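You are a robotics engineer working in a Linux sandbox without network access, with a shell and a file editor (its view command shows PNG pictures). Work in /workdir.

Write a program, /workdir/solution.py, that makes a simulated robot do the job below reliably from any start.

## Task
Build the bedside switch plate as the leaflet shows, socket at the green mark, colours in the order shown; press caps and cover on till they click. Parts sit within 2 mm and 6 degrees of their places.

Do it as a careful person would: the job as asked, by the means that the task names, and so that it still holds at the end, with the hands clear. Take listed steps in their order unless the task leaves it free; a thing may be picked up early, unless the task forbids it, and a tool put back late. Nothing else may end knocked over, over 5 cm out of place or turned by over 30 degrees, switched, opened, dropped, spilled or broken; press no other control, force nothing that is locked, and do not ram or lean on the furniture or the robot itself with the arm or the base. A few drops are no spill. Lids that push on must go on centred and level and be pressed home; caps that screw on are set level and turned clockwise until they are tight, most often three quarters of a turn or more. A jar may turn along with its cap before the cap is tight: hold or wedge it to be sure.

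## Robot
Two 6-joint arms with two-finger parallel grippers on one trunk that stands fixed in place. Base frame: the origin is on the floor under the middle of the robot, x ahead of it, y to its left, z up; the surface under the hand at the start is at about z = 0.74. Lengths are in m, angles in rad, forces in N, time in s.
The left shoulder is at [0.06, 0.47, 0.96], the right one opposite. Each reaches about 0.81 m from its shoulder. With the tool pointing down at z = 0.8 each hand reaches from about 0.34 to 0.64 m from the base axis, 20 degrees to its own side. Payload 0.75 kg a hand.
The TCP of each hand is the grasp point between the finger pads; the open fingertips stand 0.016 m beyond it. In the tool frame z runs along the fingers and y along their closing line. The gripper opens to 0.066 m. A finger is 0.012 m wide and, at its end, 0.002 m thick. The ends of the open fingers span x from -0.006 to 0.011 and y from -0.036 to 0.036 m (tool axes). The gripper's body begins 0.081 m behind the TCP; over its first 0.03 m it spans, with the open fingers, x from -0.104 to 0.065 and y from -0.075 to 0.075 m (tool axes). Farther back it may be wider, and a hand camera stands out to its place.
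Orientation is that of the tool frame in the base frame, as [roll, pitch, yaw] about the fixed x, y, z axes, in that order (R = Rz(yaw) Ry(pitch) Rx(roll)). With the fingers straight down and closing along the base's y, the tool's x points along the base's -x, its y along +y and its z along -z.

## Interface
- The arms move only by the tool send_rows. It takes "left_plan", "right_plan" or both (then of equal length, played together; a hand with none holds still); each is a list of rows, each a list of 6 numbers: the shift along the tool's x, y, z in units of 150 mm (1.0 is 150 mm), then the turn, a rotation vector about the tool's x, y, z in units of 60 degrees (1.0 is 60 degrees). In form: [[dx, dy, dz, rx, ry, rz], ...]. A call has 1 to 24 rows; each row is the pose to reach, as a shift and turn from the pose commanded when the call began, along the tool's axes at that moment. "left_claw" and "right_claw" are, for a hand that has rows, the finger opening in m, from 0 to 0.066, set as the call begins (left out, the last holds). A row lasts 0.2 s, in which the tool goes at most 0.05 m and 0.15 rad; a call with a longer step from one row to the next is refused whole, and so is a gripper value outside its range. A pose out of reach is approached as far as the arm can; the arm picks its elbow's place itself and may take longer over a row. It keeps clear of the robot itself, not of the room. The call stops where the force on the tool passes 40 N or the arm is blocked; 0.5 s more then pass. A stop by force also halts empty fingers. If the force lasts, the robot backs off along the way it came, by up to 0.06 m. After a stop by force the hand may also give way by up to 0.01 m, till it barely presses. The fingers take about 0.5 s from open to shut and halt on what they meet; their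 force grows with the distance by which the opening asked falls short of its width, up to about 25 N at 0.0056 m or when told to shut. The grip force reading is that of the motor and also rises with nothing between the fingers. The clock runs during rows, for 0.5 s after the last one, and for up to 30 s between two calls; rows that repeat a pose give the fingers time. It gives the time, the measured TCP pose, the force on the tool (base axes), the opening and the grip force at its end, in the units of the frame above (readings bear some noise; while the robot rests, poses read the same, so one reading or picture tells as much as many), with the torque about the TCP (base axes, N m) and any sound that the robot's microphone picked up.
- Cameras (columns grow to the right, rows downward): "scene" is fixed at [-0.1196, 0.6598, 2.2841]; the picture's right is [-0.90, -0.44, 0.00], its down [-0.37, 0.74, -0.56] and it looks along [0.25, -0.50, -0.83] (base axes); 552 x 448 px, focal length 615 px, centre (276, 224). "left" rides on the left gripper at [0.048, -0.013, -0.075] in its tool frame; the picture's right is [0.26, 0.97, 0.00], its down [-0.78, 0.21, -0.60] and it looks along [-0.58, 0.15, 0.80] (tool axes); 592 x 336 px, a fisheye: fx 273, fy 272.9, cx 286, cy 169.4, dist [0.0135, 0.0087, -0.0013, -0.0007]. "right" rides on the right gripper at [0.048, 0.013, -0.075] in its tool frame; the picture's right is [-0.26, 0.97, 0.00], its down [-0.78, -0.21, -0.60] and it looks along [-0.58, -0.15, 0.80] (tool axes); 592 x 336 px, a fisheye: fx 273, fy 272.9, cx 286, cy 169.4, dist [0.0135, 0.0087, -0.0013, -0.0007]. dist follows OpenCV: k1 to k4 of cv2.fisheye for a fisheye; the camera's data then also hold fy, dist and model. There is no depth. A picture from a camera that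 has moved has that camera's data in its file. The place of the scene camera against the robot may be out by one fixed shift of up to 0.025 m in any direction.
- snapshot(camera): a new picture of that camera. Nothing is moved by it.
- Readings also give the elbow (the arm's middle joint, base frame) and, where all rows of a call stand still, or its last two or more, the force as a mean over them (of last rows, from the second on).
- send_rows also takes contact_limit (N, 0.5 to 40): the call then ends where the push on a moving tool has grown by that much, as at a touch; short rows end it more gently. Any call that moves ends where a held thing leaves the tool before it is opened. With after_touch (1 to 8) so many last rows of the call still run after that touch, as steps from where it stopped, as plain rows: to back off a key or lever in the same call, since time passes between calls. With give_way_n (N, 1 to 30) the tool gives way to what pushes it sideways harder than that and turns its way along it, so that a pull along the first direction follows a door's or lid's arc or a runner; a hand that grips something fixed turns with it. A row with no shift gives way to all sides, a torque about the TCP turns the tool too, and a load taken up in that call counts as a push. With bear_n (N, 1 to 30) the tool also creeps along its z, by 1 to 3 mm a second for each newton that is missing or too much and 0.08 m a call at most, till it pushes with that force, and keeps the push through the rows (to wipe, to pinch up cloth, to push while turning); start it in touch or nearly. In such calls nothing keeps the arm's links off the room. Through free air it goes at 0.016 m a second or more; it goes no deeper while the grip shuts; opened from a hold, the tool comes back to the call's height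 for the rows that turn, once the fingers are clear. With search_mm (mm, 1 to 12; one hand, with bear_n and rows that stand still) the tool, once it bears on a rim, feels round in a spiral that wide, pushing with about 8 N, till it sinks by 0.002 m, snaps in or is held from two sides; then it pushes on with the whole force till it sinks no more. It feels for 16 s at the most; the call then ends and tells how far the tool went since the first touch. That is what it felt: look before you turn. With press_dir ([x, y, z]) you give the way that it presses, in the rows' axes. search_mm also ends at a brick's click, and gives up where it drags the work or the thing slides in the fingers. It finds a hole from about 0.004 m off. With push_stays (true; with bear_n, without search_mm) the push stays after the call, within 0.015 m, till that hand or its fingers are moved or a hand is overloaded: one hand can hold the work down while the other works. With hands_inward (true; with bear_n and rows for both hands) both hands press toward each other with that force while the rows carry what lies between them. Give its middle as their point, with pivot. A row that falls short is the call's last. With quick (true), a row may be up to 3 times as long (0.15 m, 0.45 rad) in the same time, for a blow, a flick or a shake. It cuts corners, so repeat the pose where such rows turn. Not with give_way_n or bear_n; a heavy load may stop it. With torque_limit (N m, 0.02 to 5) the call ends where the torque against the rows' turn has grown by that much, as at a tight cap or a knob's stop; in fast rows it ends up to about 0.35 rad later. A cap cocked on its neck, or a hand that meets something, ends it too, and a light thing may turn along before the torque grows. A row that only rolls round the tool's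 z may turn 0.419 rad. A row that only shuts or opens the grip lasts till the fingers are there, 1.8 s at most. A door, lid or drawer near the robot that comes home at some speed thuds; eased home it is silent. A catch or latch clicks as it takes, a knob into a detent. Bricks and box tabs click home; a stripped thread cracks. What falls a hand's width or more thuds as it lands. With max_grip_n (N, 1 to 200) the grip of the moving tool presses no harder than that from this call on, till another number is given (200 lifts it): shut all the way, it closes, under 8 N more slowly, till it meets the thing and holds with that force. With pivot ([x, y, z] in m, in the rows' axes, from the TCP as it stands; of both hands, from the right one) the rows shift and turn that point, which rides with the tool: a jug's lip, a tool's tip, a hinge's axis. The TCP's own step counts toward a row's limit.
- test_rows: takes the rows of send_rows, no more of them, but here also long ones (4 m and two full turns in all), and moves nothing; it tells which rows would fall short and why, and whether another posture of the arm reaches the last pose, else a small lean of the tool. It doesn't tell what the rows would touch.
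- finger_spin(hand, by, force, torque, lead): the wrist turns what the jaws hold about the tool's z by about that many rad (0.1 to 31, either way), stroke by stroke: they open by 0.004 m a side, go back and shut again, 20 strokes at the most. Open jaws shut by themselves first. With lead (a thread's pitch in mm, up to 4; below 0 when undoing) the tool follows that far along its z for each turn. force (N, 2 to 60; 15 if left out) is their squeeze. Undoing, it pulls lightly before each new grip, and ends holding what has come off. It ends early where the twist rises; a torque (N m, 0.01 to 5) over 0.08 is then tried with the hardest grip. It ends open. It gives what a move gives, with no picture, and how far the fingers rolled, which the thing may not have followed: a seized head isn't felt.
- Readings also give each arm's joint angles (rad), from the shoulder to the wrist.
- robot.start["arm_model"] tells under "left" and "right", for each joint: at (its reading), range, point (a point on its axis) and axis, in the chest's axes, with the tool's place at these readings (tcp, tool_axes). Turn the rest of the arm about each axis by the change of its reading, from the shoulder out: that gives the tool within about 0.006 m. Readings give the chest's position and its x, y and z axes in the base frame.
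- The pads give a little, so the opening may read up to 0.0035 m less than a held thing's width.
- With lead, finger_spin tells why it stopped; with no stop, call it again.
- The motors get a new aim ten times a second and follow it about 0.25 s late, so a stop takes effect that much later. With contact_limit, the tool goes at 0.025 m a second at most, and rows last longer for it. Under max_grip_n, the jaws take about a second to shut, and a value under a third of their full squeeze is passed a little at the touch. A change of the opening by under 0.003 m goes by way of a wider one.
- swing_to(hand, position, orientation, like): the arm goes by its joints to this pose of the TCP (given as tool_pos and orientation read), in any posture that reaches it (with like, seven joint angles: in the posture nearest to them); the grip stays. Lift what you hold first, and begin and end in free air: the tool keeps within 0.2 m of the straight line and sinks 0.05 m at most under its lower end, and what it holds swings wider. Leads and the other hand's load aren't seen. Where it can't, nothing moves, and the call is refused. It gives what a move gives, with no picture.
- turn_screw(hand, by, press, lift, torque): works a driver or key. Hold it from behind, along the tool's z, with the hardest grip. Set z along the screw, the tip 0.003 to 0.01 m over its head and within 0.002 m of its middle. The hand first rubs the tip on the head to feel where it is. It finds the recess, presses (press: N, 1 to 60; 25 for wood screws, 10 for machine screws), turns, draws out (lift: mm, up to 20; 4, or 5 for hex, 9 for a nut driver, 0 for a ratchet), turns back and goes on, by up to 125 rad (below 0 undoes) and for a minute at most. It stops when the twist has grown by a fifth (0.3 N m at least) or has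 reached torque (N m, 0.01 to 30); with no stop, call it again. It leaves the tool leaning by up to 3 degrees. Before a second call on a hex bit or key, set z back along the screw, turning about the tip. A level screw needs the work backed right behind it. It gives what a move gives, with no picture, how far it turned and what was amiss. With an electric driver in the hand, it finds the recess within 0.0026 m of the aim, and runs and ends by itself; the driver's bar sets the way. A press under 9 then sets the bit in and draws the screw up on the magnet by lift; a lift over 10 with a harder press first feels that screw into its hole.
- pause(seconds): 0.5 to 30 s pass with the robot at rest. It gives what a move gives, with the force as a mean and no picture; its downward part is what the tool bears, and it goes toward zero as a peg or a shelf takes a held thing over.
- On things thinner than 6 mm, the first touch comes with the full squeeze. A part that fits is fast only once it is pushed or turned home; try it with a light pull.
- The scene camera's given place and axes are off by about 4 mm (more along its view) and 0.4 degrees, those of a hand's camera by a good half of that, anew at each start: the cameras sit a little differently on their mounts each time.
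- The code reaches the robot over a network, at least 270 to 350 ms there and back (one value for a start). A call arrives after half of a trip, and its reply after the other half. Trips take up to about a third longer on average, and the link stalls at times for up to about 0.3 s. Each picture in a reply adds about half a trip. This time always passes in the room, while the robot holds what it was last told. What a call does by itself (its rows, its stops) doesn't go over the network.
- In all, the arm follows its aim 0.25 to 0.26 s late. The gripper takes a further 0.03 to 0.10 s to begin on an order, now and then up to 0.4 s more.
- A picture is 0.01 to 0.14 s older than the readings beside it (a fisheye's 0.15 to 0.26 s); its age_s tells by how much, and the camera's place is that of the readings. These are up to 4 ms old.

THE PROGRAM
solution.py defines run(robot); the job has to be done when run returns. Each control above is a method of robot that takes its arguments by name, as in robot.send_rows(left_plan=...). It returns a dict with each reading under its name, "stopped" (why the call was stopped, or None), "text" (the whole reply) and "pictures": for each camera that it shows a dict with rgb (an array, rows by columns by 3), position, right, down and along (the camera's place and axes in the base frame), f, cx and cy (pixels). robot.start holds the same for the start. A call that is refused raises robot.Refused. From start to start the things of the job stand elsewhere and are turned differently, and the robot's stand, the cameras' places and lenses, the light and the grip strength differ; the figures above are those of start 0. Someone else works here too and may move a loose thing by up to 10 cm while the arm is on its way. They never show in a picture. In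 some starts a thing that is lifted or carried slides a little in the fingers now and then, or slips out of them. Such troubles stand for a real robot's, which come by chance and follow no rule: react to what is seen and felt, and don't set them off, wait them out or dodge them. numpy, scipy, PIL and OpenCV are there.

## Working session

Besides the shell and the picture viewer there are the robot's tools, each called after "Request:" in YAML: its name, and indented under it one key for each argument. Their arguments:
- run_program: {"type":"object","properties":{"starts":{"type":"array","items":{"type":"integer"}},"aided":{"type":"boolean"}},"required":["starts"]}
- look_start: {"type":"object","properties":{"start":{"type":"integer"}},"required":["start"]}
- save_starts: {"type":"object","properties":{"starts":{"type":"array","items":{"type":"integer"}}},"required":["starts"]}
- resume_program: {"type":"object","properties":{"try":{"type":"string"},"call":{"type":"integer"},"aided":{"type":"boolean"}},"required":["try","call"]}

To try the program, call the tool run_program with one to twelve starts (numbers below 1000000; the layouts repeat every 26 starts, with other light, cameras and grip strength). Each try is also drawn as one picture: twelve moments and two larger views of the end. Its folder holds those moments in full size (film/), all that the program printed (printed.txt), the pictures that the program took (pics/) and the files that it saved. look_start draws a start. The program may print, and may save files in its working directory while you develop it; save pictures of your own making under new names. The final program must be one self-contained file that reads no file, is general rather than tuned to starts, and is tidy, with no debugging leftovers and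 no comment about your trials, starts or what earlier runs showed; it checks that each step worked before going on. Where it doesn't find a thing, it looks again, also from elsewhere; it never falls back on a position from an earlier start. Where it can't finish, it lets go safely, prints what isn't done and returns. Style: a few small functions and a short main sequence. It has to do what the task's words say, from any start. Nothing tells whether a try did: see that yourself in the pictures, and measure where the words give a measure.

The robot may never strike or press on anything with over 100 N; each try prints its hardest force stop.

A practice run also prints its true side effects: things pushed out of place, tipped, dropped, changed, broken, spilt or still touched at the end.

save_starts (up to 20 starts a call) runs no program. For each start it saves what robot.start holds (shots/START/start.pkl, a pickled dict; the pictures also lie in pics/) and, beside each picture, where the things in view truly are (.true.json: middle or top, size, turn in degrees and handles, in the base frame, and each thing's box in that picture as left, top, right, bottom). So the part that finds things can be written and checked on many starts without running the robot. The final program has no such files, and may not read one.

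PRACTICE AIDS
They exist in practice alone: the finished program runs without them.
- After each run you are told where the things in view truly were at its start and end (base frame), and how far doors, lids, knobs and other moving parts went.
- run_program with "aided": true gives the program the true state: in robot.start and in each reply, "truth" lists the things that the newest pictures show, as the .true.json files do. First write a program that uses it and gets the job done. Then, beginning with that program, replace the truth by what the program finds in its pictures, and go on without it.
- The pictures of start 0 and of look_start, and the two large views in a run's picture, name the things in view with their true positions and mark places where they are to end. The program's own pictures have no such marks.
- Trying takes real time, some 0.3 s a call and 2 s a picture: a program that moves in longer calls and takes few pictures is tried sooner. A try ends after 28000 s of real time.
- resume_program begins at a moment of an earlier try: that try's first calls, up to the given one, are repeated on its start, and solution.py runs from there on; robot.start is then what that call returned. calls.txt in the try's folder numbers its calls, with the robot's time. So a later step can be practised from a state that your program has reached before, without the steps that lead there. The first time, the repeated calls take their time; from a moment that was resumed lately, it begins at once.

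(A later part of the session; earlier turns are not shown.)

View /workdir/tmp/a.png

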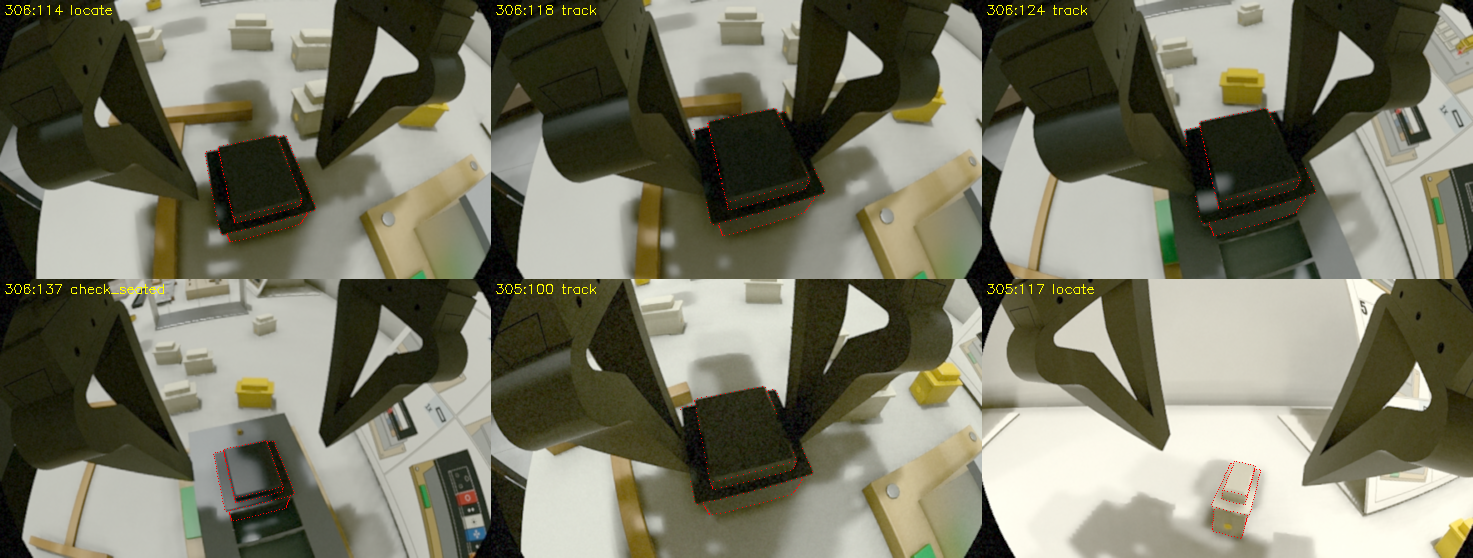

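View /workdir/runs/046_start306/film.png

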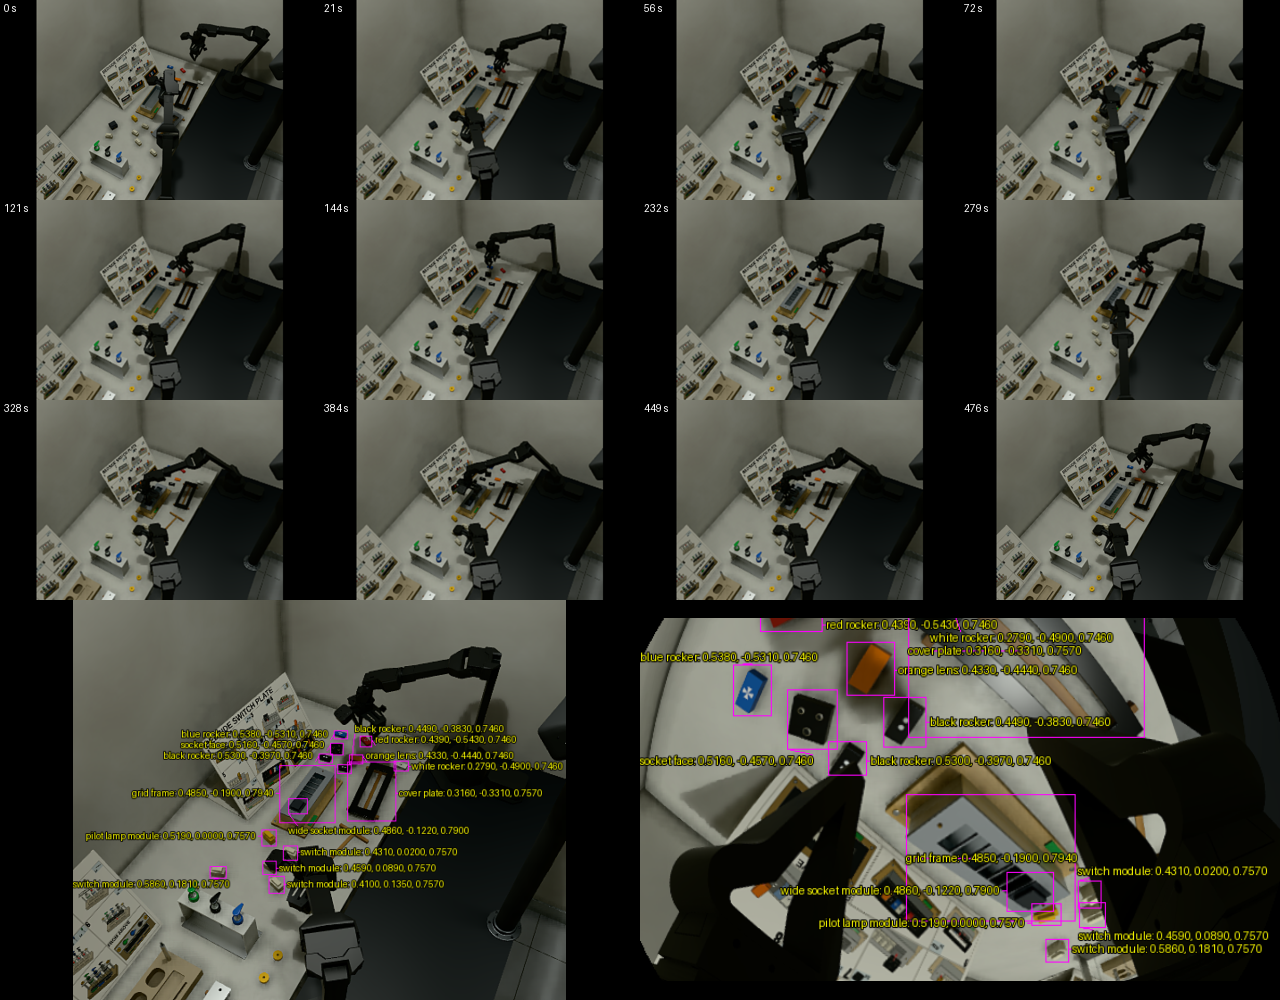

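```bash
cd /workdir; ls runs/046_start306 | head -20; grep -n -i sheet runs/046_start306/dev.txt | head -5; cat dev/p6_job.py | sed -n 1,400p
```

```text
calls.txt
data.pkl
dev.txt
film
film.png
log.pkl
pics
printed.txt
solution.py
13:  13 SHEET [49 115 -6]

# ---------------------------------------------------------------- the job

WORK_HALF_WIDTH = 0.42   # the hands keep within this of the box, along the row
AWAY = -np.pi / 2        # the grip's yaw at which the hand's camera looks away from the robot
SLIDES = [((0.25, 0.2, 0.4), 0.2),   # how far a part may have moved in the fingers (mm, degrees)
          ((0.7, 0.3, 2.5), 0.3), ((2, 0.5, 3), (1, 5, 1))]
STANDING_HOLDS = np.r_[-165:181:15, -130, -50, 50, 130] * DEG, range(0, 80, 5)   # yaws, and leans in degrees
LYING_HOLDS = QUARTERS, [side * lean for side in (-1, 1) for lean in (35, 45, 55, 70, 88, 110, 135)]


class Bench:
    """The two arms, the box and what is known of the parts."""

    def __init__(self, robot):
        self.left, self.right = Arm(robot, "left"), Arm(robot, "right")
        self.parts, self.box = leaflet(), None
        self.fixed = []                          # shapes and poses of what stands in the way
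        self.busy = None                         # the arm that moved last
        self.troubles = Trouble, robot.Refused

    def clicks(self):
        return self.left.clicks + self.right.clicks

    def landmarks(self):
        frame = self.parts[0]
        return [(BOX, self.box)] + [(FRAME, frame.pose)] * frame.seated

    def things(self, but=None):
        return [(part.shape, part.pose) for part in self.parts if part.pose is not None and part is not but]

    def room(self, points, but=None):
        """How far the points keep from all things and from the work area's ends."""
        ends = WORK_HALF_WIDTH - np.abs(apply(inv(self.box), points)[..., 0]).max(-1)
        return clearance(points, self.things(but) + self.fixed), ends

    def can_be(self, part, frame):
        """Whether the part can be at this pose; only a fallen plate lies over other things."""
        return part.may_lean or self.room(apply(raised(frame, 3), part.shape.core(0.7)), part)[0] > 0

    def look(self, arm):
        if arm.load:
            arm.load.pose = arm.tool @ arm.held
        frame = self.parts[0]
        return arm.look(self.landmarks(), self.things(but=frame if frame.seated else None))

    def detour(self, arm, target, points, height, depth):
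        """A way with the hand's points above a height, and across no farther back than depth (mm)."""
        ends = [arm.drawn_in(raised(at, max(0, height - (apply(at, points)[:, 2].min() - TABLE_Z) / MM)))
                for at in (arm.tool, target)]
        beyond = [apply(inv(self.box), at[:3, 3])[1] - depth * MM for at in ends]
        corners = ends[:1] + [pose(-by * self.box[:3, 1]) @ at for at, by in zip(ends, beyond) if by > 0] + ends[1:]
        legs = [arm.route(start, end) for start, end in zip(corners, corners[1:])]
        return sum(legs, []) if all(legs) else []

    def travel(self, arm, target, opening=None):
        """Go to a pose over all that stands between, and round the leaflet."""
        self.busy, points, enough = arm, hand_points(max(opening or 0, arm.opening / MM)), 0.012
        if arm.load:
            points = np.vstack([points, apply(arm.held, arm.load.shape.points)])
            enough += 0.2 * arm.load.shape.half.max()
        best, most = None, -np.inf
        for height, depth in product(range(45, 130, 7), (1000, 50, 0)):
            way = self.detour(arm, target, points, height, depth)
            swept = [apply(at, points) for a, b in zip(way, way[1:]) for at in between(a, b, 0.008, 0.1)]
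            room = self.room(np.vstack(swept), arm.load)[0] if way else -np.inf
            if room > most + MM:
                best, most = way, room
            if most > enough:
                break
        if best is None:
            raise Trouble(f"the {arm.side} arm finds no way")
        arm.move(*best, target, opening=opening, step=0.03 if arm.load else 0.04)

    def park(self, arm):
        place = (-410, -240, 170) if arm is self.left else (210, -110, 120)
        target = self.box @ grip(*place, AWAY if arm is self.left else -0.5)
        if norm(gap(arm.tool, target)[:3]) > 0.03:
            self.travel(arm, target, 66)

    def make_way(self, arm, place):
        """Park the other arm if it is near a place that this one goes to."""
        other = self.left if arm is self.right else self.right
        if other is self.left or norm(gap(other.tool, place)[:2]) < 0.4:
            self.park(other)


def calibrate(bench):
    """Find the box, which sets the frame for all else, and adjust both arms to it."""
    left, right = bench.left, bench.right
    left.anchor()
    right.anchor()
    left.move(grip(280, 180, 960, np.pi), step=0.04)
    seen, view = find_box(right, [grip(x, y, 970, np.pi)
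                                  for x, y in ((432, -190), (400, -160), (480, -240), (380, -280))])
    level = about(right.tool[:3, 3] + (0, 0, 0.2), np.r_[0, 0, 0, np.cross(seen[:3, 2], (0, 0, 1))]) @ seen
    bench.box = pose((*level[:2, 3], TABLE_Z), (0, 0, yaw_of(level)))
    right.calibrate(view, bench.landmarks(), seen=seen)
    right.calibrate(view, bench.landmarks())
    views = [view]
    for station in (grip(-150, -110, 165, AWAY), grip(0, -60, 120, AWAY), grip(190, -100, 165, AWAY), grip(90, 0, 110)):
        right.move(right.drawn_in(bench.box @ station), step=0.04)
        views.append(bench.look(right))
    bench.fixed = [(BOX, bench.box), (TRUNK, np.eye(4))] + find_sheet(views, bench.box)
    bench.park(right)
    seen, view = find_box(left, [grip(x, y, 950, 150 * DEG, lean * DEG)
                                 for x, y, lean in ((395, -40, 20), (385, -70, 30), (440, -30, 30))])
    left.calibrate(view, bench.landmarks(), seen=seen)
    left.calibrate(view, bench.landmarks())
    left.move(grip(400, 40, 860, 110 * DEG, 10 * DEG), step=0.04)
    bench.look(left)


def survey(bench, arm, parts, columns=(220, 310), rows=(-260, -180, -100, -20, 55)):
    """Look over an arm's side of the table and note where these parts stand."""
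    side, views = -1 if arm is bench.left else 1, []
    for x, y in [(x, y) for row, y in enumerate(rows) for x in columns[::(-1) ** row]]:
        stations = [bench.box @ grip(side * x, y, 165, AWAY, lean * DEG) for lean in range(15 * (y > 0), 50, 5)]
        station = next((at for at in stations if arm.slack(at) > 0.15), None)
        if station is not None and min(bench.room(apply(station, hand_points(66)))) > 0.012:
            bench.make_way(arm, station)
            bench.travel(arm, station, 66)
            views.append(bench.look(arm))
    found = [(score + 0.1 * (part.shape.half[0] > 0.02) - 0.15 * times_near(at, part.mistaken), at, name)
             for name, part in {part.name: part for part in parts}.items() for score, at in sightings(views, part)]
    for _, at, name in sorted(found, key=lambda sighting: -sighting[0]):
        part = next((part for part in parts if part.name == name and part.pose is None), None)
        if part and bench.can_be(part, at):
            part.pose = at
            if part.stand is None:
                part.stand = at
                bench.fixed += [(bar, at @ under) for bar, under in REST * part.plate]


def search(bench, part):
    """Look for a part round where it was lost, then on its own side of the table, then all over."""
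    arms = (bench.right, bench.left) if part.clicks else (bench.left, bench.right)
    rounds = [(arm, grid) for grid in ((), ((110, 265), (-280, -215, -150, -85, -20, 45))) for arm in arms]
    if part.lost is not None:
        x, y, _ = apply(inv(bench.box), part.lost[:3, 3]) / MM
        rounds.insert(0, (bench.right, (min(x, 280) + np.array([-50, 50]), (y - 100, y - 40))))
    for arm, grid in rounds:
        survey(bench, arm, [part], *grid)
        if part.pose is not None:
            return
    raise Trouble("it is nowhere to be seen")


def askew(yaw):
    """How far closing fingers turn a part that they meet at this yaw."""
    return (yaw + np.pi / 4) % (np.pi / 2) - np.pi / 4


def hold_on(part, yaw, lean):
    """The tool's pose on a part, and the width between the fingers.

    For the farthest reaches the fingers move toward a standing part's near end, and lean no more.
    """
    (x, y, _), size, (low, high) = part.pinch.mean(1), np.ptp(part.pinch[:2], axis=1), part.pinch[2]
    heading, share = np.array([np.cos(yaw), np.sin(yaw)]), 0
    if upright(part.pose):
        lean, share = min(lean, 52 * DEG), max(0, lean / DEG - 45) / 20
    short = share * (np.ptp(size * np.abs(heading)) / 2 - 2) - 7 * np.sin(lean)
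    tool = shift(*short * heading) @ grip(x, y, low + 4.8 * abs(np.sin(lean)) + share * (high - low) / 4, yaw, lean)
    return tool, size[::-1] @ np.abs(heading)


def approach_points(width):
    """Points of the hand on its way to a grip of this width, in the axes of that grip."""
    return np.vstack([apply(shift(z=-back), hand_points(opening))
                      for back, opening in ((0, width + 9), (20, width + 9), (55, 66))])


def best_hold(bench, part, arms, yaws, leans, goal, squeeze=np.inf):
    """The cost, arm, hold and width that take the part to a goal most upright and with most room.

    Holds that have been tried count as worse. Left out are those that lack more
    room than squeeze and those that would jam on two corners.
    """
    options, diagonal = [], norm(np.ptp(part.pinch[:2], axis=1))
    for yaw, lean in product(yaws, np.array(leans) * DEG):
        hold, width = hold_on(part, yaw, lean)
        ends = part.pose @ hold, goal @ spin(-askew(yaw)) @ hold
        points = np.vstack([apply(ends[0], approach_points(width)), apply(ends[1], hand_points(width + 9))])
        things, sides = bench.room(points[points[:, 2] > TABLE_Z + 0.08 * part.plate], part)
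        cost = abs(lean) + 4 * max(0, lean - 40 * DEG) + 0.1 * abs(yaw) + 2 * abs(np.sin(2 * yaw))
        cost += 60 * max(0, 0.008 - things) + 20 * max(0, -sides) + 0.4 * times_near(ends[0], part.tried)
        barred = sides < -0.035 or points[:, 2].min() < TABLE_Z - 0.008
        if width < 0.93 * diagonal and min(things, sides / 5) > -squeeze and not barred:
            options += [(cost, arm, hold, width, ends) for arm in arms]
    plans = []
    for cost, arm, hold, width, ends in sorted(options, key=lambda option: option[0]):
        if all(cost < plan[0] for plan in plans):
            steep = [at for at in ends if at[2, 2] < -0.7]
            slack = arm.slack(*ends, *(near for at in steep for near in (raised(at, 45), at @ shift(z=-55))))
            if slack > (0.08 if steep else 0.05):
                plans.append((cost + 1.5 * max(0, 0.5 - slack), arm, hold, width))
    return min(plans, key=lambda plan: plan[0], default=None)


def locate(bench, arm, part, spread):
    """Refine a loose part's pose from close by, and make sure that it is that part."""
    def fit(at, wide):
        sag = doubt((0, 0, wide), (1, 1, 0)) * (1 - arm.tool[2, 2] ** 2) ** 2
        return view.fit(part.shape, at, part.doubt(at, wide, wide) + sag, bench.things(but=part), starts=150)

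    def oddness(at):
        return 0.04 * abs(at[:2, 0] @ bench.box[:2, 1]) + 0.06 * (at[:2, 0] @ expected[:2, 0] < -0.3)

    view, expected = bench.look(arm), part.pose
    frame, match = fit(expected, spread)
    if spread > 2 and on_table(expected):
        fits = [fit(at, spread) for at in view.candidates(part.shape, pose((0, 0, expected[2, 3] - TABLE_Z)), 8)
                if norm(gap(at, expected)[:3]) < 2 * part.shape.half.max() and bench.can_be(part, at)]
        frame, _ = max(fits + [(frame, match)],
                       key=lambda fit: fit[1] - norm(gap(expected, fit[0]) * (2, 2, 0, 0, 0, 0.1)))
        fits = [fit(frame @ spin(turn), 1.5) for turn in QUARTERS]
        frame, match = max(fits, key=lambda fit: fit[1] - oddness(fit[0]))
    part.pose = frame
    if match < 0.42 or likeness(view, part, frame, bench.things(but=part)) < 0.2:
        part.lose(expected)
    if part.pose is None or not times_near(frame, [expected]):
        part.mistaken += (expected,)
        raise Trouble("it is not where it was seen")


def track(bench, arm):
    """See how the part lies in the hand now; tells whether it was seen there."""
    if arm.opening < 4 * MM:
        raise Trouble("it slipped out of the fingers")
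    view, shape = bench.look(arm), arm.load.shape
    expected = arm.tool @ arm.held
    view.claim(bench.landmarks(), [(shape, expected)])
    fits = [view.fit(shape, expected, doubt(*slide, arm.tool), centre=(arm.tool @ TIPS)[:3, 3]) for slide in SLIDES]
    frame, match = max(fits, key=lambda fit: fit[1] - norm(gap(expected, fit[0]).reshape(2, 3), axis=1) @ (14, 1))
    if match > 0.35:
        arm.held = inv(arm.tool) @ frame
    return match > 0.35


def reach_for(bench, part, arm, hold, width):
    """Bring the open fingers round the part, looking at it twice on the way."""
    bench.make_way(arm, part.pose)
    bench.travel(arm, arm.drawn_in(part.pose @ hold @ shift(z=-55)), 66)
    part.tried += (part.pose @ hold,)
    roomy = not part.plate and bench.room(apply(part.pose @ hold, hand_points(width + 18)), part)[0] > 0.006
    for back, spread in ((20, 5), (0, 1.5)):
        locate(bench, arm, part, spread)
        target = arm.drawn_in(part.pose @ hold @ shift(z=-back)) if back else part.pose @ hold
        arm.move(target, opening=min(66, width + (18 if roomy else 9)), step=0.012, free=back > 0)
        if gap(target, arm.tool)[2] > (11 if back else 7) * MM:
            raise Trouble("the hand is blocked")


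def pick(bench, part, arm, hold, width):
    reach_for(bench, part, arm, hold, width)
    arm.fingers(0)
    turn = askew(yaw_of(hold))
    if not -7 < arm.opening / MM - hold_on(part, yaw_of(hold) - turn, 0)[1] < 1.5:
        raise Trouble("the fingers did not close on it")
    arm.load = part
    arm.held = nudged(inv(hold), gap(inv(hold), inv(arm.tool) @ part.pose) * (1, 0, 1, 0, 1, 0)) @ spin(turn)
    if on_table(part.pose):
        part.stand = part.pose
    arm.move(arm.drawn_in(raised(arm.tool, 12)), step=0.012)
    if not track(bench, arm):
        raise Trouble("it is not seen in the hand")


def let_go(arm):
    """Take the strain off the held part, open the fingers a little and rise."""
    arm.move(arm.tool, free=False)
    arm.load.pose, arm.load = arm.tool @ arm.held, None
    arm.fingers(min(66, arm.opening / MM + 9))
    arm.move(*(arm.drawn_in(raised(arm.tool, 12) @ shift(z=-back)) for back in (0, 20)), step=0.012)


def set_down(bench, arm, spot):
    part = arm.load
    bench.travel(arm, arm.drawn_in(raised(spot @ inv(arm.held), 12)))
    track(bench, arm)
    down = arm.drawn_in(raised(spot @ inv(arm.held), -5))
    arm.move(raised(down, 12), down, step=0.004, free=False)
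    let_go(arm)
    part.pose = raised(down @ arm.held, 5)


def free_spot(bench, part, hold, width, lie, arm, reach, lanes):
    """A pose near the part with room for it and the hand, within an arm's reach and off the lanes."""
    x, y = np.meshgrid(np.arange(-340, 340, 8), np.arange(-190, 120, 8))
    spots, lie = apply(bench.box, np.c_[x.ravel(), y.ravel(), np.zeros(x.size)] * MM), spin(yaw_of(bench.box)) @ lie
    footprint = spots[:, None] + apply(lie, part.shape.points[::3]) * (1, 1, 0) - (0, 0, 0.02)
    hand = spots[:, None] + apply(lie @ hold, hand_points(width))
    room = np.min([bench.room(footprint, part)[0], bench.room(hand, part)[0], clearance(footprint, lanes)], axis=0)
    stretch = norm((spots - arm.chain.pivots[1])[:, :2], axis=1)
    cost = norm(spots - part.pose[:3, 3], axis=1) + 20 * (0.022 - room).clip(0) + 20 * (stretch - reach).clip(0)
    return pose(spots[cost.argmin()]) @ lie


def stopovers(bench, part, aside):
    """How a part may be put down next: the detour's cost, its pose from the spot, and an arm with its reach.

    A standing part goes toward the right hand. A fallen one is stood up, or
    else laid down with its top toward the robot.
    """
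    left, right = bench.left, bench.right
    if upright(part.pose):
        zones = [(0, right, 0.47), (0.2, left, 0.5)] if aside else [(0, right, 0.555)]
        zones += [(1, left, 0.58), (1.3, left, 0.65), (1.6, right, 0.65)]
        return [(detour, np.eye(4), arm, reach) for detour, arm, reach in zones]
    lies = [spin(eighths * np.pi / 4) @ rest for rest in part.rests() for eighths in range(8)]
    return [(0 if upright(lie) else 1.5, lie, arm, 0.55) for lie in lies for arm in (left, right)
            if upright(lie) or lie[1, 2] < -0.5]


def plan_shift(bench, part, lanes=()):
    """The spot, arm, hold and width for a part's next move on the table; nothing if no hold reaches it."""
    yaws, leans = STANDING_HOLDS if upright(part.pose) else LYING_HOLDS
    options = []
    for detour, *goal in stopovers(bench, part, bool(lanes)):
        plan = 0, None, *hold_on(part, 0, 0)
        for _ in range(2):
            if plan and all(detour < option[0] for option in options):
                spot = free_spot(bench, part, *plan[2:], *goal, lanes)
                plan = best_hold(bench, part, (bench.left, bench.right), yaws, leans, spot)
                if plan:
                    options.append((plan[0] + detour + 3 * times_near(spot, [part.pose]), spot, *plan[1:]))
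    return min(options, key=lambda option: option[0], default=())[1:]


def clear_lane(bench, part, hold, width):
    """Move aside the loose parts that stand in the hand's way to a hold; tells whether there were any."""
    points = apply(part.pose @ hold, approach_points(width))
    in_the_way = [other for other in bench.parts if not (other is part or other.pose is None or other.plate)
                  and on_table(other.pose) and clearance(points, [(other.shape, other.pose)]) < MM]
    for other in in_the_way:
        bring_near(bench, other, [(LANE, pose(part.pose[:3, 3]) @ spin(yaw_of(part.pose @ hold)))])
    return bool(in_the_way)


def bring_near(bench, part, lanes=()):
    """Move a part toward the right hand, or off the given lanes."""
    plan = plan_shift(bench, part, lanes)
    if plan and not lanes and clear_lane(bench, part, *plan[2:]):
        plan = plan_shift(bench, part)
    if not plan:
        part.mistaken += (part.pose,)
        part.lose(part.pose)
        raise Trouble(f"no hand reaches the {part.name}")
    spot, arm, hold, width = plan
    pick(bench, part, arm, hold, width)
    set_down(bench, arm, spot)


def fetch(bench, part):
    """Get the part into the right hand."""
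    if part.pose is None:
        search(bench, part)
    movable, mouth = not part.plate, bench.box @ part.seat @ part.entry
    for squeeze in (0.002, 0.01, np.inf):
        plan = best_hold(bench, part, [bench.right], [AWAY if part.shape is FRAME else 0],
                         range(-24, 13, 4) if movable else [0], mouth, squeeze if movable else np.inf)
        if plan:
            return pick(bench, part, *plan[1:])
        bring_near(bench, part)
    raise Trouble("the right hand does not reach it")


def insert(bench, part):
    """Lower the held part onto what it fits, trying again where it stands on a rim."""
    arm, seat, clicks = bench.right, bench.box @ part.seat, bench.clicks()
    bench.travel(arm, arm.drawn_in(raised(seat @ part.entry @ inv(arm.held), 30 if part.plate else 24)))
    track(bench, arm)
    for attempt in range(10):
        aside = 0.55 * np.sqrt(max(0, attempt - 1))
        mouth = seat @ shift(aside * np.cos(2.4 * attempt), aside * np.sin(2.4 * attempt)) @ part.entry
        for height in (12, 4):
            arm.move(raised(mouth @ inv(arm.held), height), step=0.004)
            track(bench, arm)
        arm.move(raised(mouth @ inv(arm.held), -6.5), step=0.003, free=False)
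        if bench.clicks() > clicks or gap(mouth, arm.tool @ arm.held)[2] < -2.9 * MM:
            if any(part.stroke):
                arm.move(shift(*seat[:3, :3] @ part.stroke) @ arm.tool, step=0.004, free=False)
            return
    raise Trouble("it does not go in")


def inspect(bench, part):
    """Look how a part that has been let go over its place lies; tells whether it is there."""
    arm, seat = bench.right, bench.box @ part.seat
    part.pose = seat
    station = grip(0, -45, 70, AWAY) if part.plate else grip(15, 0, part.shape.height / MM + 40, 0, 6 * DEG)
    bench.travel(arm, arm.drawn_in(seat @ station), 66)
    view = bench.look(arm)
    caps = [(other.shape, other.pose) for other in bench.parts if other.clicks and other.seated and part.plate]
    if caps:
        below = [(part.shape, raised(seat, -1))]
        view.camera = inv(about(seat[:3, 3], view.align(caps, seat[:3, 3], doubt(1.5, 0.3), below)[0])) @ view.camera
        view.claim(caps, below)
    fits = [view.fit(part.shape, seat, doubt((3, 3, 1), (0.3, 0.2, 1), seat), caps)]
```

```bash
cd /workdir; sed -n 400,600p dev/p6_job.py; cat runs/046_start306/printed.txt | head -20
```

```text
    fits = [view.fit(part.shape, seat, doubt((3, 3, 1), (0.3, 0.2, 1), seat), caps)]
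    for x, y, wide in product((-1, 0, 1), (-1, 0, 1), (2, 3.5, 5)):
        perched = seat @ shift((4 + wide) * x, (3 + 2 * wide) * y, 8.5) @ pose(turn=(-0.24 * y, 0.05 * x, 0))
        spread = doubt((wide, wide, 2), (wide, 0.5 if part.plate else 3, 1), seat)
        fits.append(view.fit(part.shape, perched, spread, caps))
    part.pose, match = max(fits, key=lambda fit: fit[1] - 0.3 * part.dark * gleam(view, part.shape, fit[0], caps))
    return match > 0.5 and likeness(view, part, part.pose) > 0.2


def nudge(bench, cover, beyond=0.0):
    """Push the cover by its low edge to the middle, or so far beyond, for the opposite rail to drop off the caps."""
    arm, seat, half = bench.right, bench.box @ cover.seat, cover.shape.half
    lie = inv(seat) @ cover.pose
    low = lie[:2, 3] + lie[:2, 2] * half
    side = np.sign(low) * (np.abs(low) == np.abs(low).max())
    places = [side * (half / MM + out) for out in (20 + np.abs(lie[:2, 3]) / MM, np.array([6, 4.5]) - beyond)]
    ways = [[seat @ grip(x, y, 3, 0, lean * DEG) for x, y in places] for lean in range(0, 35, 5)]
    start, end = max(ways, key=lambda way: min(0.3, arm.slack(*way)))
    bench.travel(arm, arm.drawn_in(raised(start, 35)), 0)
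    bench.look(arm)
    arm.move(start, step=0.012)
    arm.move(end, step=0.003, free=False)
    arm.move(start, arm.drawn_in(raised(start, 35)), step=0.012)


def settle(bench, part):
    """Whether a part that has been let go lies in its place; the cover is helped there."""
    for attempt in range(7):
        if not inspect(bench, part):
            break
        if np.abs(apply(part.pose - bench.box @ part.seat, part.shape.points)).max() < 5.5 * MM:
            return True
        if part.shape is not COVER:
            break
        nudge(bench, part, 0.7 * attempt)
    part.lose(bench.box @ part.seat)
    return False


def press(bench, part, depth):
    """Press on a part with the fingertips, the cover on its rails; tells whether its top is at its height."""
    arm, opening = bench.right, 62 if part.plate else 14
    tops = [bench.box @ part.seat @ grip(0, 0, part.shape.height / MM, 0, lean * DEG) for lean in (0, 6, 12)]
    top = max(tops, key=lambda at: min(0.45, arm.slack(at)))
    bench.travel(arm, raised(top, 22), opening)
    arm.move(raised(top, -depth), step=0.004, free=False)
    level = -1.5 < gap(top, arm.tool)[2] / MM < 5.5
    arm.move(raised(top, 24), step=0.012, opening=opening + 4)
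    return level


def press_home(bench, part):
    """Press the part down, then harder, and what has come loose too, till a click has been heard for each."""
    clicking = [other for other in bench.parts if other.clicks and (other.seated or other is part)]
    before = bench.clicks()
    if not press(bench, part, 9):
        raise Trouble("it does not go down")
    if part.shape is COVER and bench.clicks() == before:
        nudge(bench, part)
    for depth, other in product((13, 17), reversed(clicking)):
        if bench.clicks() < len(clicking):
            press(bench, other, depth)
    if bench.clicks() < len(clicking):
        raise Trouble("it does not click")


def fit_part(bench, part):
    over_place = part.pose is None and part.lost is not None and norm(gap(part.lost, bench.box @ part.seat)[:2]) < 0.04
    if not (over_place and settle(bench, part)):
        fetch(bench, part)
        insert(bench, part)
        let_go(bench.right)
        if part.plate and not settle(bench, part):
            raise Trouble("it does not lie in its place")
    if part.shape is not FRAME:
        press_home(bench, part)
    part.pose, part.seated = bench.box @ part.seat, True


def recover(bench):
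    """Get the busy arm free and its hand empty; what it holds goes back where it stood, unless it is caught."""
    arm = bench.busy
    try:
        arm.fingers(0 if arm.load else min(66, arm.opening / MM + 9))
        if arm.load and arm.opening < 4 * MM:
            arm.load.lose(arm.tool @ arm.held)
            arm.load = None
        arm.move(arm.drawn_in(raised(arm.tool, 35 * (arm.tool[2, 3] < TABLE_Z + 0.13))), step=0.012, free=False)
        arm.anchor()
        if arm.load:
            set_down(bench, arm, arm.load.stand)
    finally:
        arm.load = None
        for part in bench.parts:
            if not (part.seated or part.pose is None or on_table(part.pose)):
                part.lose(part.pose)


def persist(bench, step, *arguments):
    """Do a step, starting it afresh a few times where it goes wrong."""
    for attempt in range(10):
        try:
            if attempt and bench.busy:
                recover(bench)
            return step(bench, *arguments)
        except bench.troubles as trouble:
            last = trouble
    raise last


def withdraw(bench):
    """Empty the hands and take them away from the work."""
    if bench.busy.load:
        recover(bench)
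    for arm in (bench.busy, bench.left, bench.right):
        bench.park(arm)
    bench.right.move(raised(bench.right.tool, 70))


def report(bench, trouble):
    print(f"Not fitted: {', '.join(part.name for part in bench.parts if not part.seated)} ({trouble}).")
    if bench.clicks() < sum(part.clicks and part.seated for part in bench.parts):
        print("A cap that was fitted has come loose again.")


def run(robot):
    bench = Bench(robot)
    try:
        persist(bench, calibrate)
        persist(bench, survey, bench.left, [part for part in bench.parts if not part.clicks])
        persist(bench, survey, bench.right, [part for part in bench.parts if part.clicks])
        for part in bench.parts:
            persist(bench, fit_part, part)
    except bench.troubles as trouble:
        report(bench, trouble)
    try:
        if bench.busy:
            persist(bench, withdraw)
    except bench.troubles as trouble:
        print(f"The hands are not clear ({trouble}).")


Not fitted: socket module, switch module, switch module, switch module, switch module, switch module, lamp module, socket face, red rocker, black rocker, white rocker, blue rocker, black rocker, orange lens, cover plate (it does not go down).
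```

```bash
cd /workdir; cat dev/p4_arm.py; ls runs/046_start306/film
```

```text
# ---------------------------------------------------------------- the arms

JOINTS = [0, 1, 3, 4, 5, 6]                      # the third reading is no joint
STRETCHED = 0.35                                 # the elbow is never straighter than this
INWARD = 1.35                                    # swung in farther, the upper arm meets the trunk
TIPS = shift(2.7, 0, 16.6)                       # between the fingertips, from the TCP
LEAD = np.array([[-2.5, -46, -12, -3, -4, -4],   # how far a joint's aim has to be ahead of it,
                 [2.5, -5, 0, 3, 4, 4]]) / 1000  # as its angle falls and as it grows


def grip(x, y, z, yaw=0.0, lean=0.0):
    """The tool's pose with its fingertips at a point (mm), coming from above."""
    return shift(x, y, z) @ spin(yaw) @ pose(turn=(np.pi, 0, 0)) @ pose(turn=(0, -lean, 0)) @ inv(TIPS)


def hand_points(opening):
    """Points on the outside of the hand, in tool axes: fingers, rail, cameras and wrist."""
    reach = opening / 2
    rims = [(-2, 7.5, reach + 3, 16), (-5, 9, reach + 7, 6), (-15, 15, reach + 18, -20), (-27, 27, reach + 40, -45),
            (-30, 30, 75, -81), (45, 65, 28, -62), (45, 65, 9, -62), (-104, -65, 25, -81), (-104, 45, 35, -130),
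            (-40, 40, 40, -200)]
    return np.array([(x, y, z) for back, front, wide, z in rims
                     for x in np.linspace(back, front, 2 + int(front - back) // 30) for y in (-wide, wide)]) * MM


class Chain:
    """An arm's kinematics."""

    def __init__(self, model, chest):
        self.zero, self.limits, pivots, axes = (np.array(model[key])[JOINTS]
                                                for key in ("at", "range", "point", "axis"))
        self.pivots, self.axes = pivots + chest, axes / norm(axes, axis=1, keepdims=True)
        self.home = placed(np.add(model["tcp"], chest), model["tool_axes"])

    def forward(self, joints):
        """The tool's pose and its Jacobian."""
        link, pivots, axes = np.eye(4), [], []
        turns = Rotation.from_rotvec(self.axes * (joints - self.zero)[:, None]).as_matrix()
        for pivot, axis, turn in zip(self.pivots, self.axes, turns):
            pivots.append(apply(link, pivot))
            axes.append(link[:3, :3] @ axis)
            link[:3, 3], link[:3, :3] = apply(link, pivot - turn @ pivot), link[:3, :3] @ turn
        tool = link @ self.home
        return tool, np.hstack([np.cross(axes, tool[:3, 3] - pivots), axes]).T

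    def solve(self, target, joints):
        """Joint angles near the given ones for a pose, or None."""
        weights = np.repeat([1, 0.2], 3)
        for _ in range(30):
            tool, jacobian = self.forward(joints)
            miss, slope = gap(tool, target) * weights, jacobian.T * weights
            if norm(miss) < 2e-6:
                joints = (joints + np.pi) % (2 * np.pi) - np.pi
                inside = np.abs(joints - self.limits.mean(1)) < np.ptp(self.limits, axis=1) / 2 - 0.005
                return joints if inside.all() else None
            joints = joints + np.linalg.solve(slope @ slope.T + 0.3 * (miss @ miss) * np.eye(6), slope @ miss)
            joints[[2, 4]] = np.maximum(joints[[2, 4]], (STRETCHED, 0.1))
        return None


class Arm:
    """An arm that makes up for its joints' friction and for the errors of its readings."""

    def __init__(self, robot, side):
        self.robot, self.side = robot, side
        self.chain = Chain(robot.start["arm_model"][side], robot.start["chest position"])
        self.error = np.zeros(9)                 # of the six joints and of the shoulder's place
        self.spread = np.diag([0.04, 0.015, 0.015, 0.04, 0.04, 0.03, 0.02, 0.01, 0.006]) ** 2
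        self.lead = LEAD.copy()
        self.mounts, self.mount, self.aim = [], None, None
        self.load, self.held = None, None        # the part in hand, and its pose from the tool
        self.clicks = 0                          # things heard to snap in, less those heard to come loose
        self.read(robot.start)

    def listen(self, reply):
        heard = reply["text"].partition("heard:")[2]
        self.clicks += heard.count("snap") - heard.count("pop")

    def read(self, reply):
        self.reply, self.opening = reply, reply[f"{self.side}_opening"]
        self.listen(reply)
        turn = Rotation.from_euler("xyz", reply[f"{self.side}_orientation"])
        self.reading = pose(reply[f"{self.side}_tool_pos"], turn.as_rotvec())
        coarse = np.array(reply[f"{self.side}_joint angles"])[JOINTS]
        exact = self.chain.solve(self.reading, coarse)
        self.joints = coarse if exact is None else exact

    @property
    def tool(self):
        return pose(self.error[6:]) @ self.chain.forward(self.joints + self.error[:6])[0]

    def joints_for(self, target, near=None):
        near = self.joints * (1, 1, 1, 0, 1, 0) if near is None else near
        joints = self.chain.solve(pose(-self.error[6:]) @ target, near + self.error[:6])
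        return None if joints is None else joints - self.error[:6]

    def slack(self, *targets):
        """How far the joints keep from the ends of their ways at these poses; 0 out of reach."""
        least = np.inf
        for target in targets:
            joints = self.joints_for(target)
            if joints is None:
                return 0
            to_limit = min(INWARD - joints[0], np.abs(self.chain.limits.T - joints).min())
            least = min(least, joints[2] - STRETCHED, 2 * joints[4] - 0.4, 5 * to_limit)
        return least

    def inward(self, place):
        """The level way from a pose to the shoulder."""
        return (self.chain.pivots[1] + self.error[6:] - place[:3, 3]) * (1, 1, 0)

    def drawn_in(self, target):
        """The pose, brought as far toward the shoulder and toward the plumb line as the arm needs."""
        nearer = (nudged(target, np.r_[share * self.inward(target), tilt * np.cross((0, 0, 1), target[:3, 2])])
                  for share, tilt in product(np.arange(0, 0.2, 0.01), (0, 0.08, 0.16, 0.3)))
        return next((at for at in nearer if self.slack(at) > 0.05), target)

    def route(self, start, end):
        """Poses on a straight line, turned so that the wrist's joints move evenly; none out of reach."""
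        first, last = self.joints_for(start), self.joints_for(end)
        if first is None or last is None:
            return []
        count = int(max(norm(gap(start, end)[:3]) / 0.028, np.abs(last - first).max() / 0.11)) + 2
        way = []
        for joints, place in zip(np.linspace(first, last, count) + self.error[:6],
                                 np.linspace(start[:3, 3], end[:3, 3], count) - self.error[6:]):
            for _ in range(5):
                tool, jacobian = self.chain.forward(joints)
                joints[:3] += np.linalg.solve(jacobian[:3, :3], place - tool[:3, 3]).clip(-0.3, 0.3)
                joints[2] = max(joints[2], STRETCHED + 0.03)
            way.append(pose(self.error[6:]) @ tool)
        return way

    def aim_for(self, joints, sense):
        """The pose to command for joints that move in the given senses; the shoulder's lag grows with the reach."""
        lead = self.lead.mean(0) + sense * (self.lead[1] - self.lead[0]) / 2
        lead[1] *= norm(self.chain.forward(joints)[0][:2, 3] - self.chain.pivots[1, :2]) / 0.5
        return self.chain.forward(joints + lead)[0]

    def anchor(self):
        """Make the commanded pose a known one, lowering the forearm if the elbow is straight; for free air only."""
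        joints = self.joints + max(0, STRETCHED - self.joints[2]) * np.array([0, 0, 1, 0, -1, 0])
        aim = self.aim_for(joints, 0)
        self.read(self.robot.swing_to(
            hand=self.side, position=aim[:3, 3].tolist(), like=np.insert(joints, 2, 0).tolist(),
            orientation=Rotation.from_matrix(aim[:3, :3]).as_euler("xyz").tolist()))
        self.aim = aim

    def send(self, aims, opening=None):
        """Command these poses in turn; raises Trouble where the robot stops short."""
        ways = zip([self.aim] + aims, aims)
        aims = [aim for start, end in ways for aim in between(start, end, 0.048, 0.145)]
        for first in range(0, len(aims), 24):
            batch = aims[first:first + 24]
            rows = [gap(np.eye(4), inv(self.aim) @ aim) / np.repeat([0.15, 60 * DEG], 3) for aim in batch]
            order = {f"{self.side}_plan": np.array(rows).tolist()}
            if opening is not None and not first:
                order[f"{self.side}_claw"] = opening
            self.read(self.robot.send_rows(**order))
            self.aim = batch[-1]
            if self.reply["stopped"] or "out of reach" in self.reply["text"]:
                self.aim = self.reading
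                raise Trouble(f"the {self.side} arm stopped: {self.reply['stopped'] or 'out of reach'}")

    def fingers(self, millimetres):
        self.send([self.aim] * 3, millimetres * MM)

    def move(self, *targets, step=0.03, opening=None, free=True):
        """Go straight through the poses, each joint led by what its friction takes."""
        joints, aims, sense = self.joints, [], np.zeros(6)
        ways = zip((self.tool,) + targets, targets)
        way = [at for start, end in ways for at in between(start, end, step, 4 * step)]
        last = gap(way[-1], ([self.tool] + way)[-2])
        if norm(last[:3]) > 0.006:
            way[-1:] = [nudged(way[-1], last * rest) for rest in (0.4, 0.1, 0)]
        for target in way:
            ahead = self.joints_for(target, joints)
            if ahead is None:
                raise Trouble(f"out of the {self.side} arm's reach")
            sense = np.clip(sense + (ahead - joints) / 0.001, -1, 1)
            joints = ahead
            aims.append(self.aim_for(joints, sense))
        self.send(aims + aims[-1:], None if opening is None else opening * MM)
        if free:
            self.lead += [sense == -1, sense == 1] * np.clip(0.15 * (joints - self.joints), -0.002, 0.002)

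    def look(self, landmarks=(), blockers=()):
        """A new view; the landmarks in it correct the arm's idea of where it is."""
        reply = self.robot.snapshot(camera=self.side)
        picture = reply["pictures"][self.side]
        self.listen(reply)
        told = inv(self.reading) @ placed(picture["position"], [picture[key] for key in ("right", "down", "along")])
        view = View(picture, told)
        if self.opening > 0.035 and len(self.mounts) < 12:
            fingers, match = view.fit(fingers_shape(self.opening), np.eye(4),
                                      doubt((1.2, 1.2, 3), 0.15, told), centre=told[:3, 3])
            if match > 0.6:
                self.mounts.append(gap(told, inv(fingers) @ told))
        self.mount = nudged(told, np.median(self.mounts or [np.zeros(6)], axis=0))
        view.camera = self.tool @ self.mount
        view.mask_fingers(self.tool, self.opening)
        if landmarks:
            self.calibrate(view, landmarks, blockers)
        return view

    def calibrate(self, view, landmarks, blockers=(), seen=None):
        """One step of a Kalman filter on the errors of the readings.

        With seen, the first landmark is taken to appear at that pose.
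        """
        self.spread += np.diag(np.repeat([0.001, 0.002, 0.0004], 3)) ** 2
        effect = np.hstack([self.chain.forward(self.joints + self.error[:6])[1], np.eye(6, 3)])
        link, tool = self.spread @ effect.T, self.tool
        if seen is None:
            twist, match, information = view.align(landmarks, tool[:3, 3], effect @ link, blockers)
            noise = 20 * inv(information + np.eye(6)) + doubt(0.3, 0.1)
        else:
            twist, match, noise = -gap(tool, landmarks[0][1] @ inv(seen) @ tool), 1, doubt(5, 1.5)
        if match > 0.45:
            self.error -= link @ np.linalg.solve(effect @ link, twist)
            self.spread -= link @ inv(effect @ link + noise) @ link.T
            self.spread = (self.spread + self.spread.T) / 2
            view.camera = self.tool @ self.mount
        return match

00_0s.png
01_21s.png
02_56s.png
03_72s.png
04_121s.png
05_144s.png
06_232s.png
07_279s.png
08_328s.png
09_384s.png
10_449s.png
11_476s.png
```

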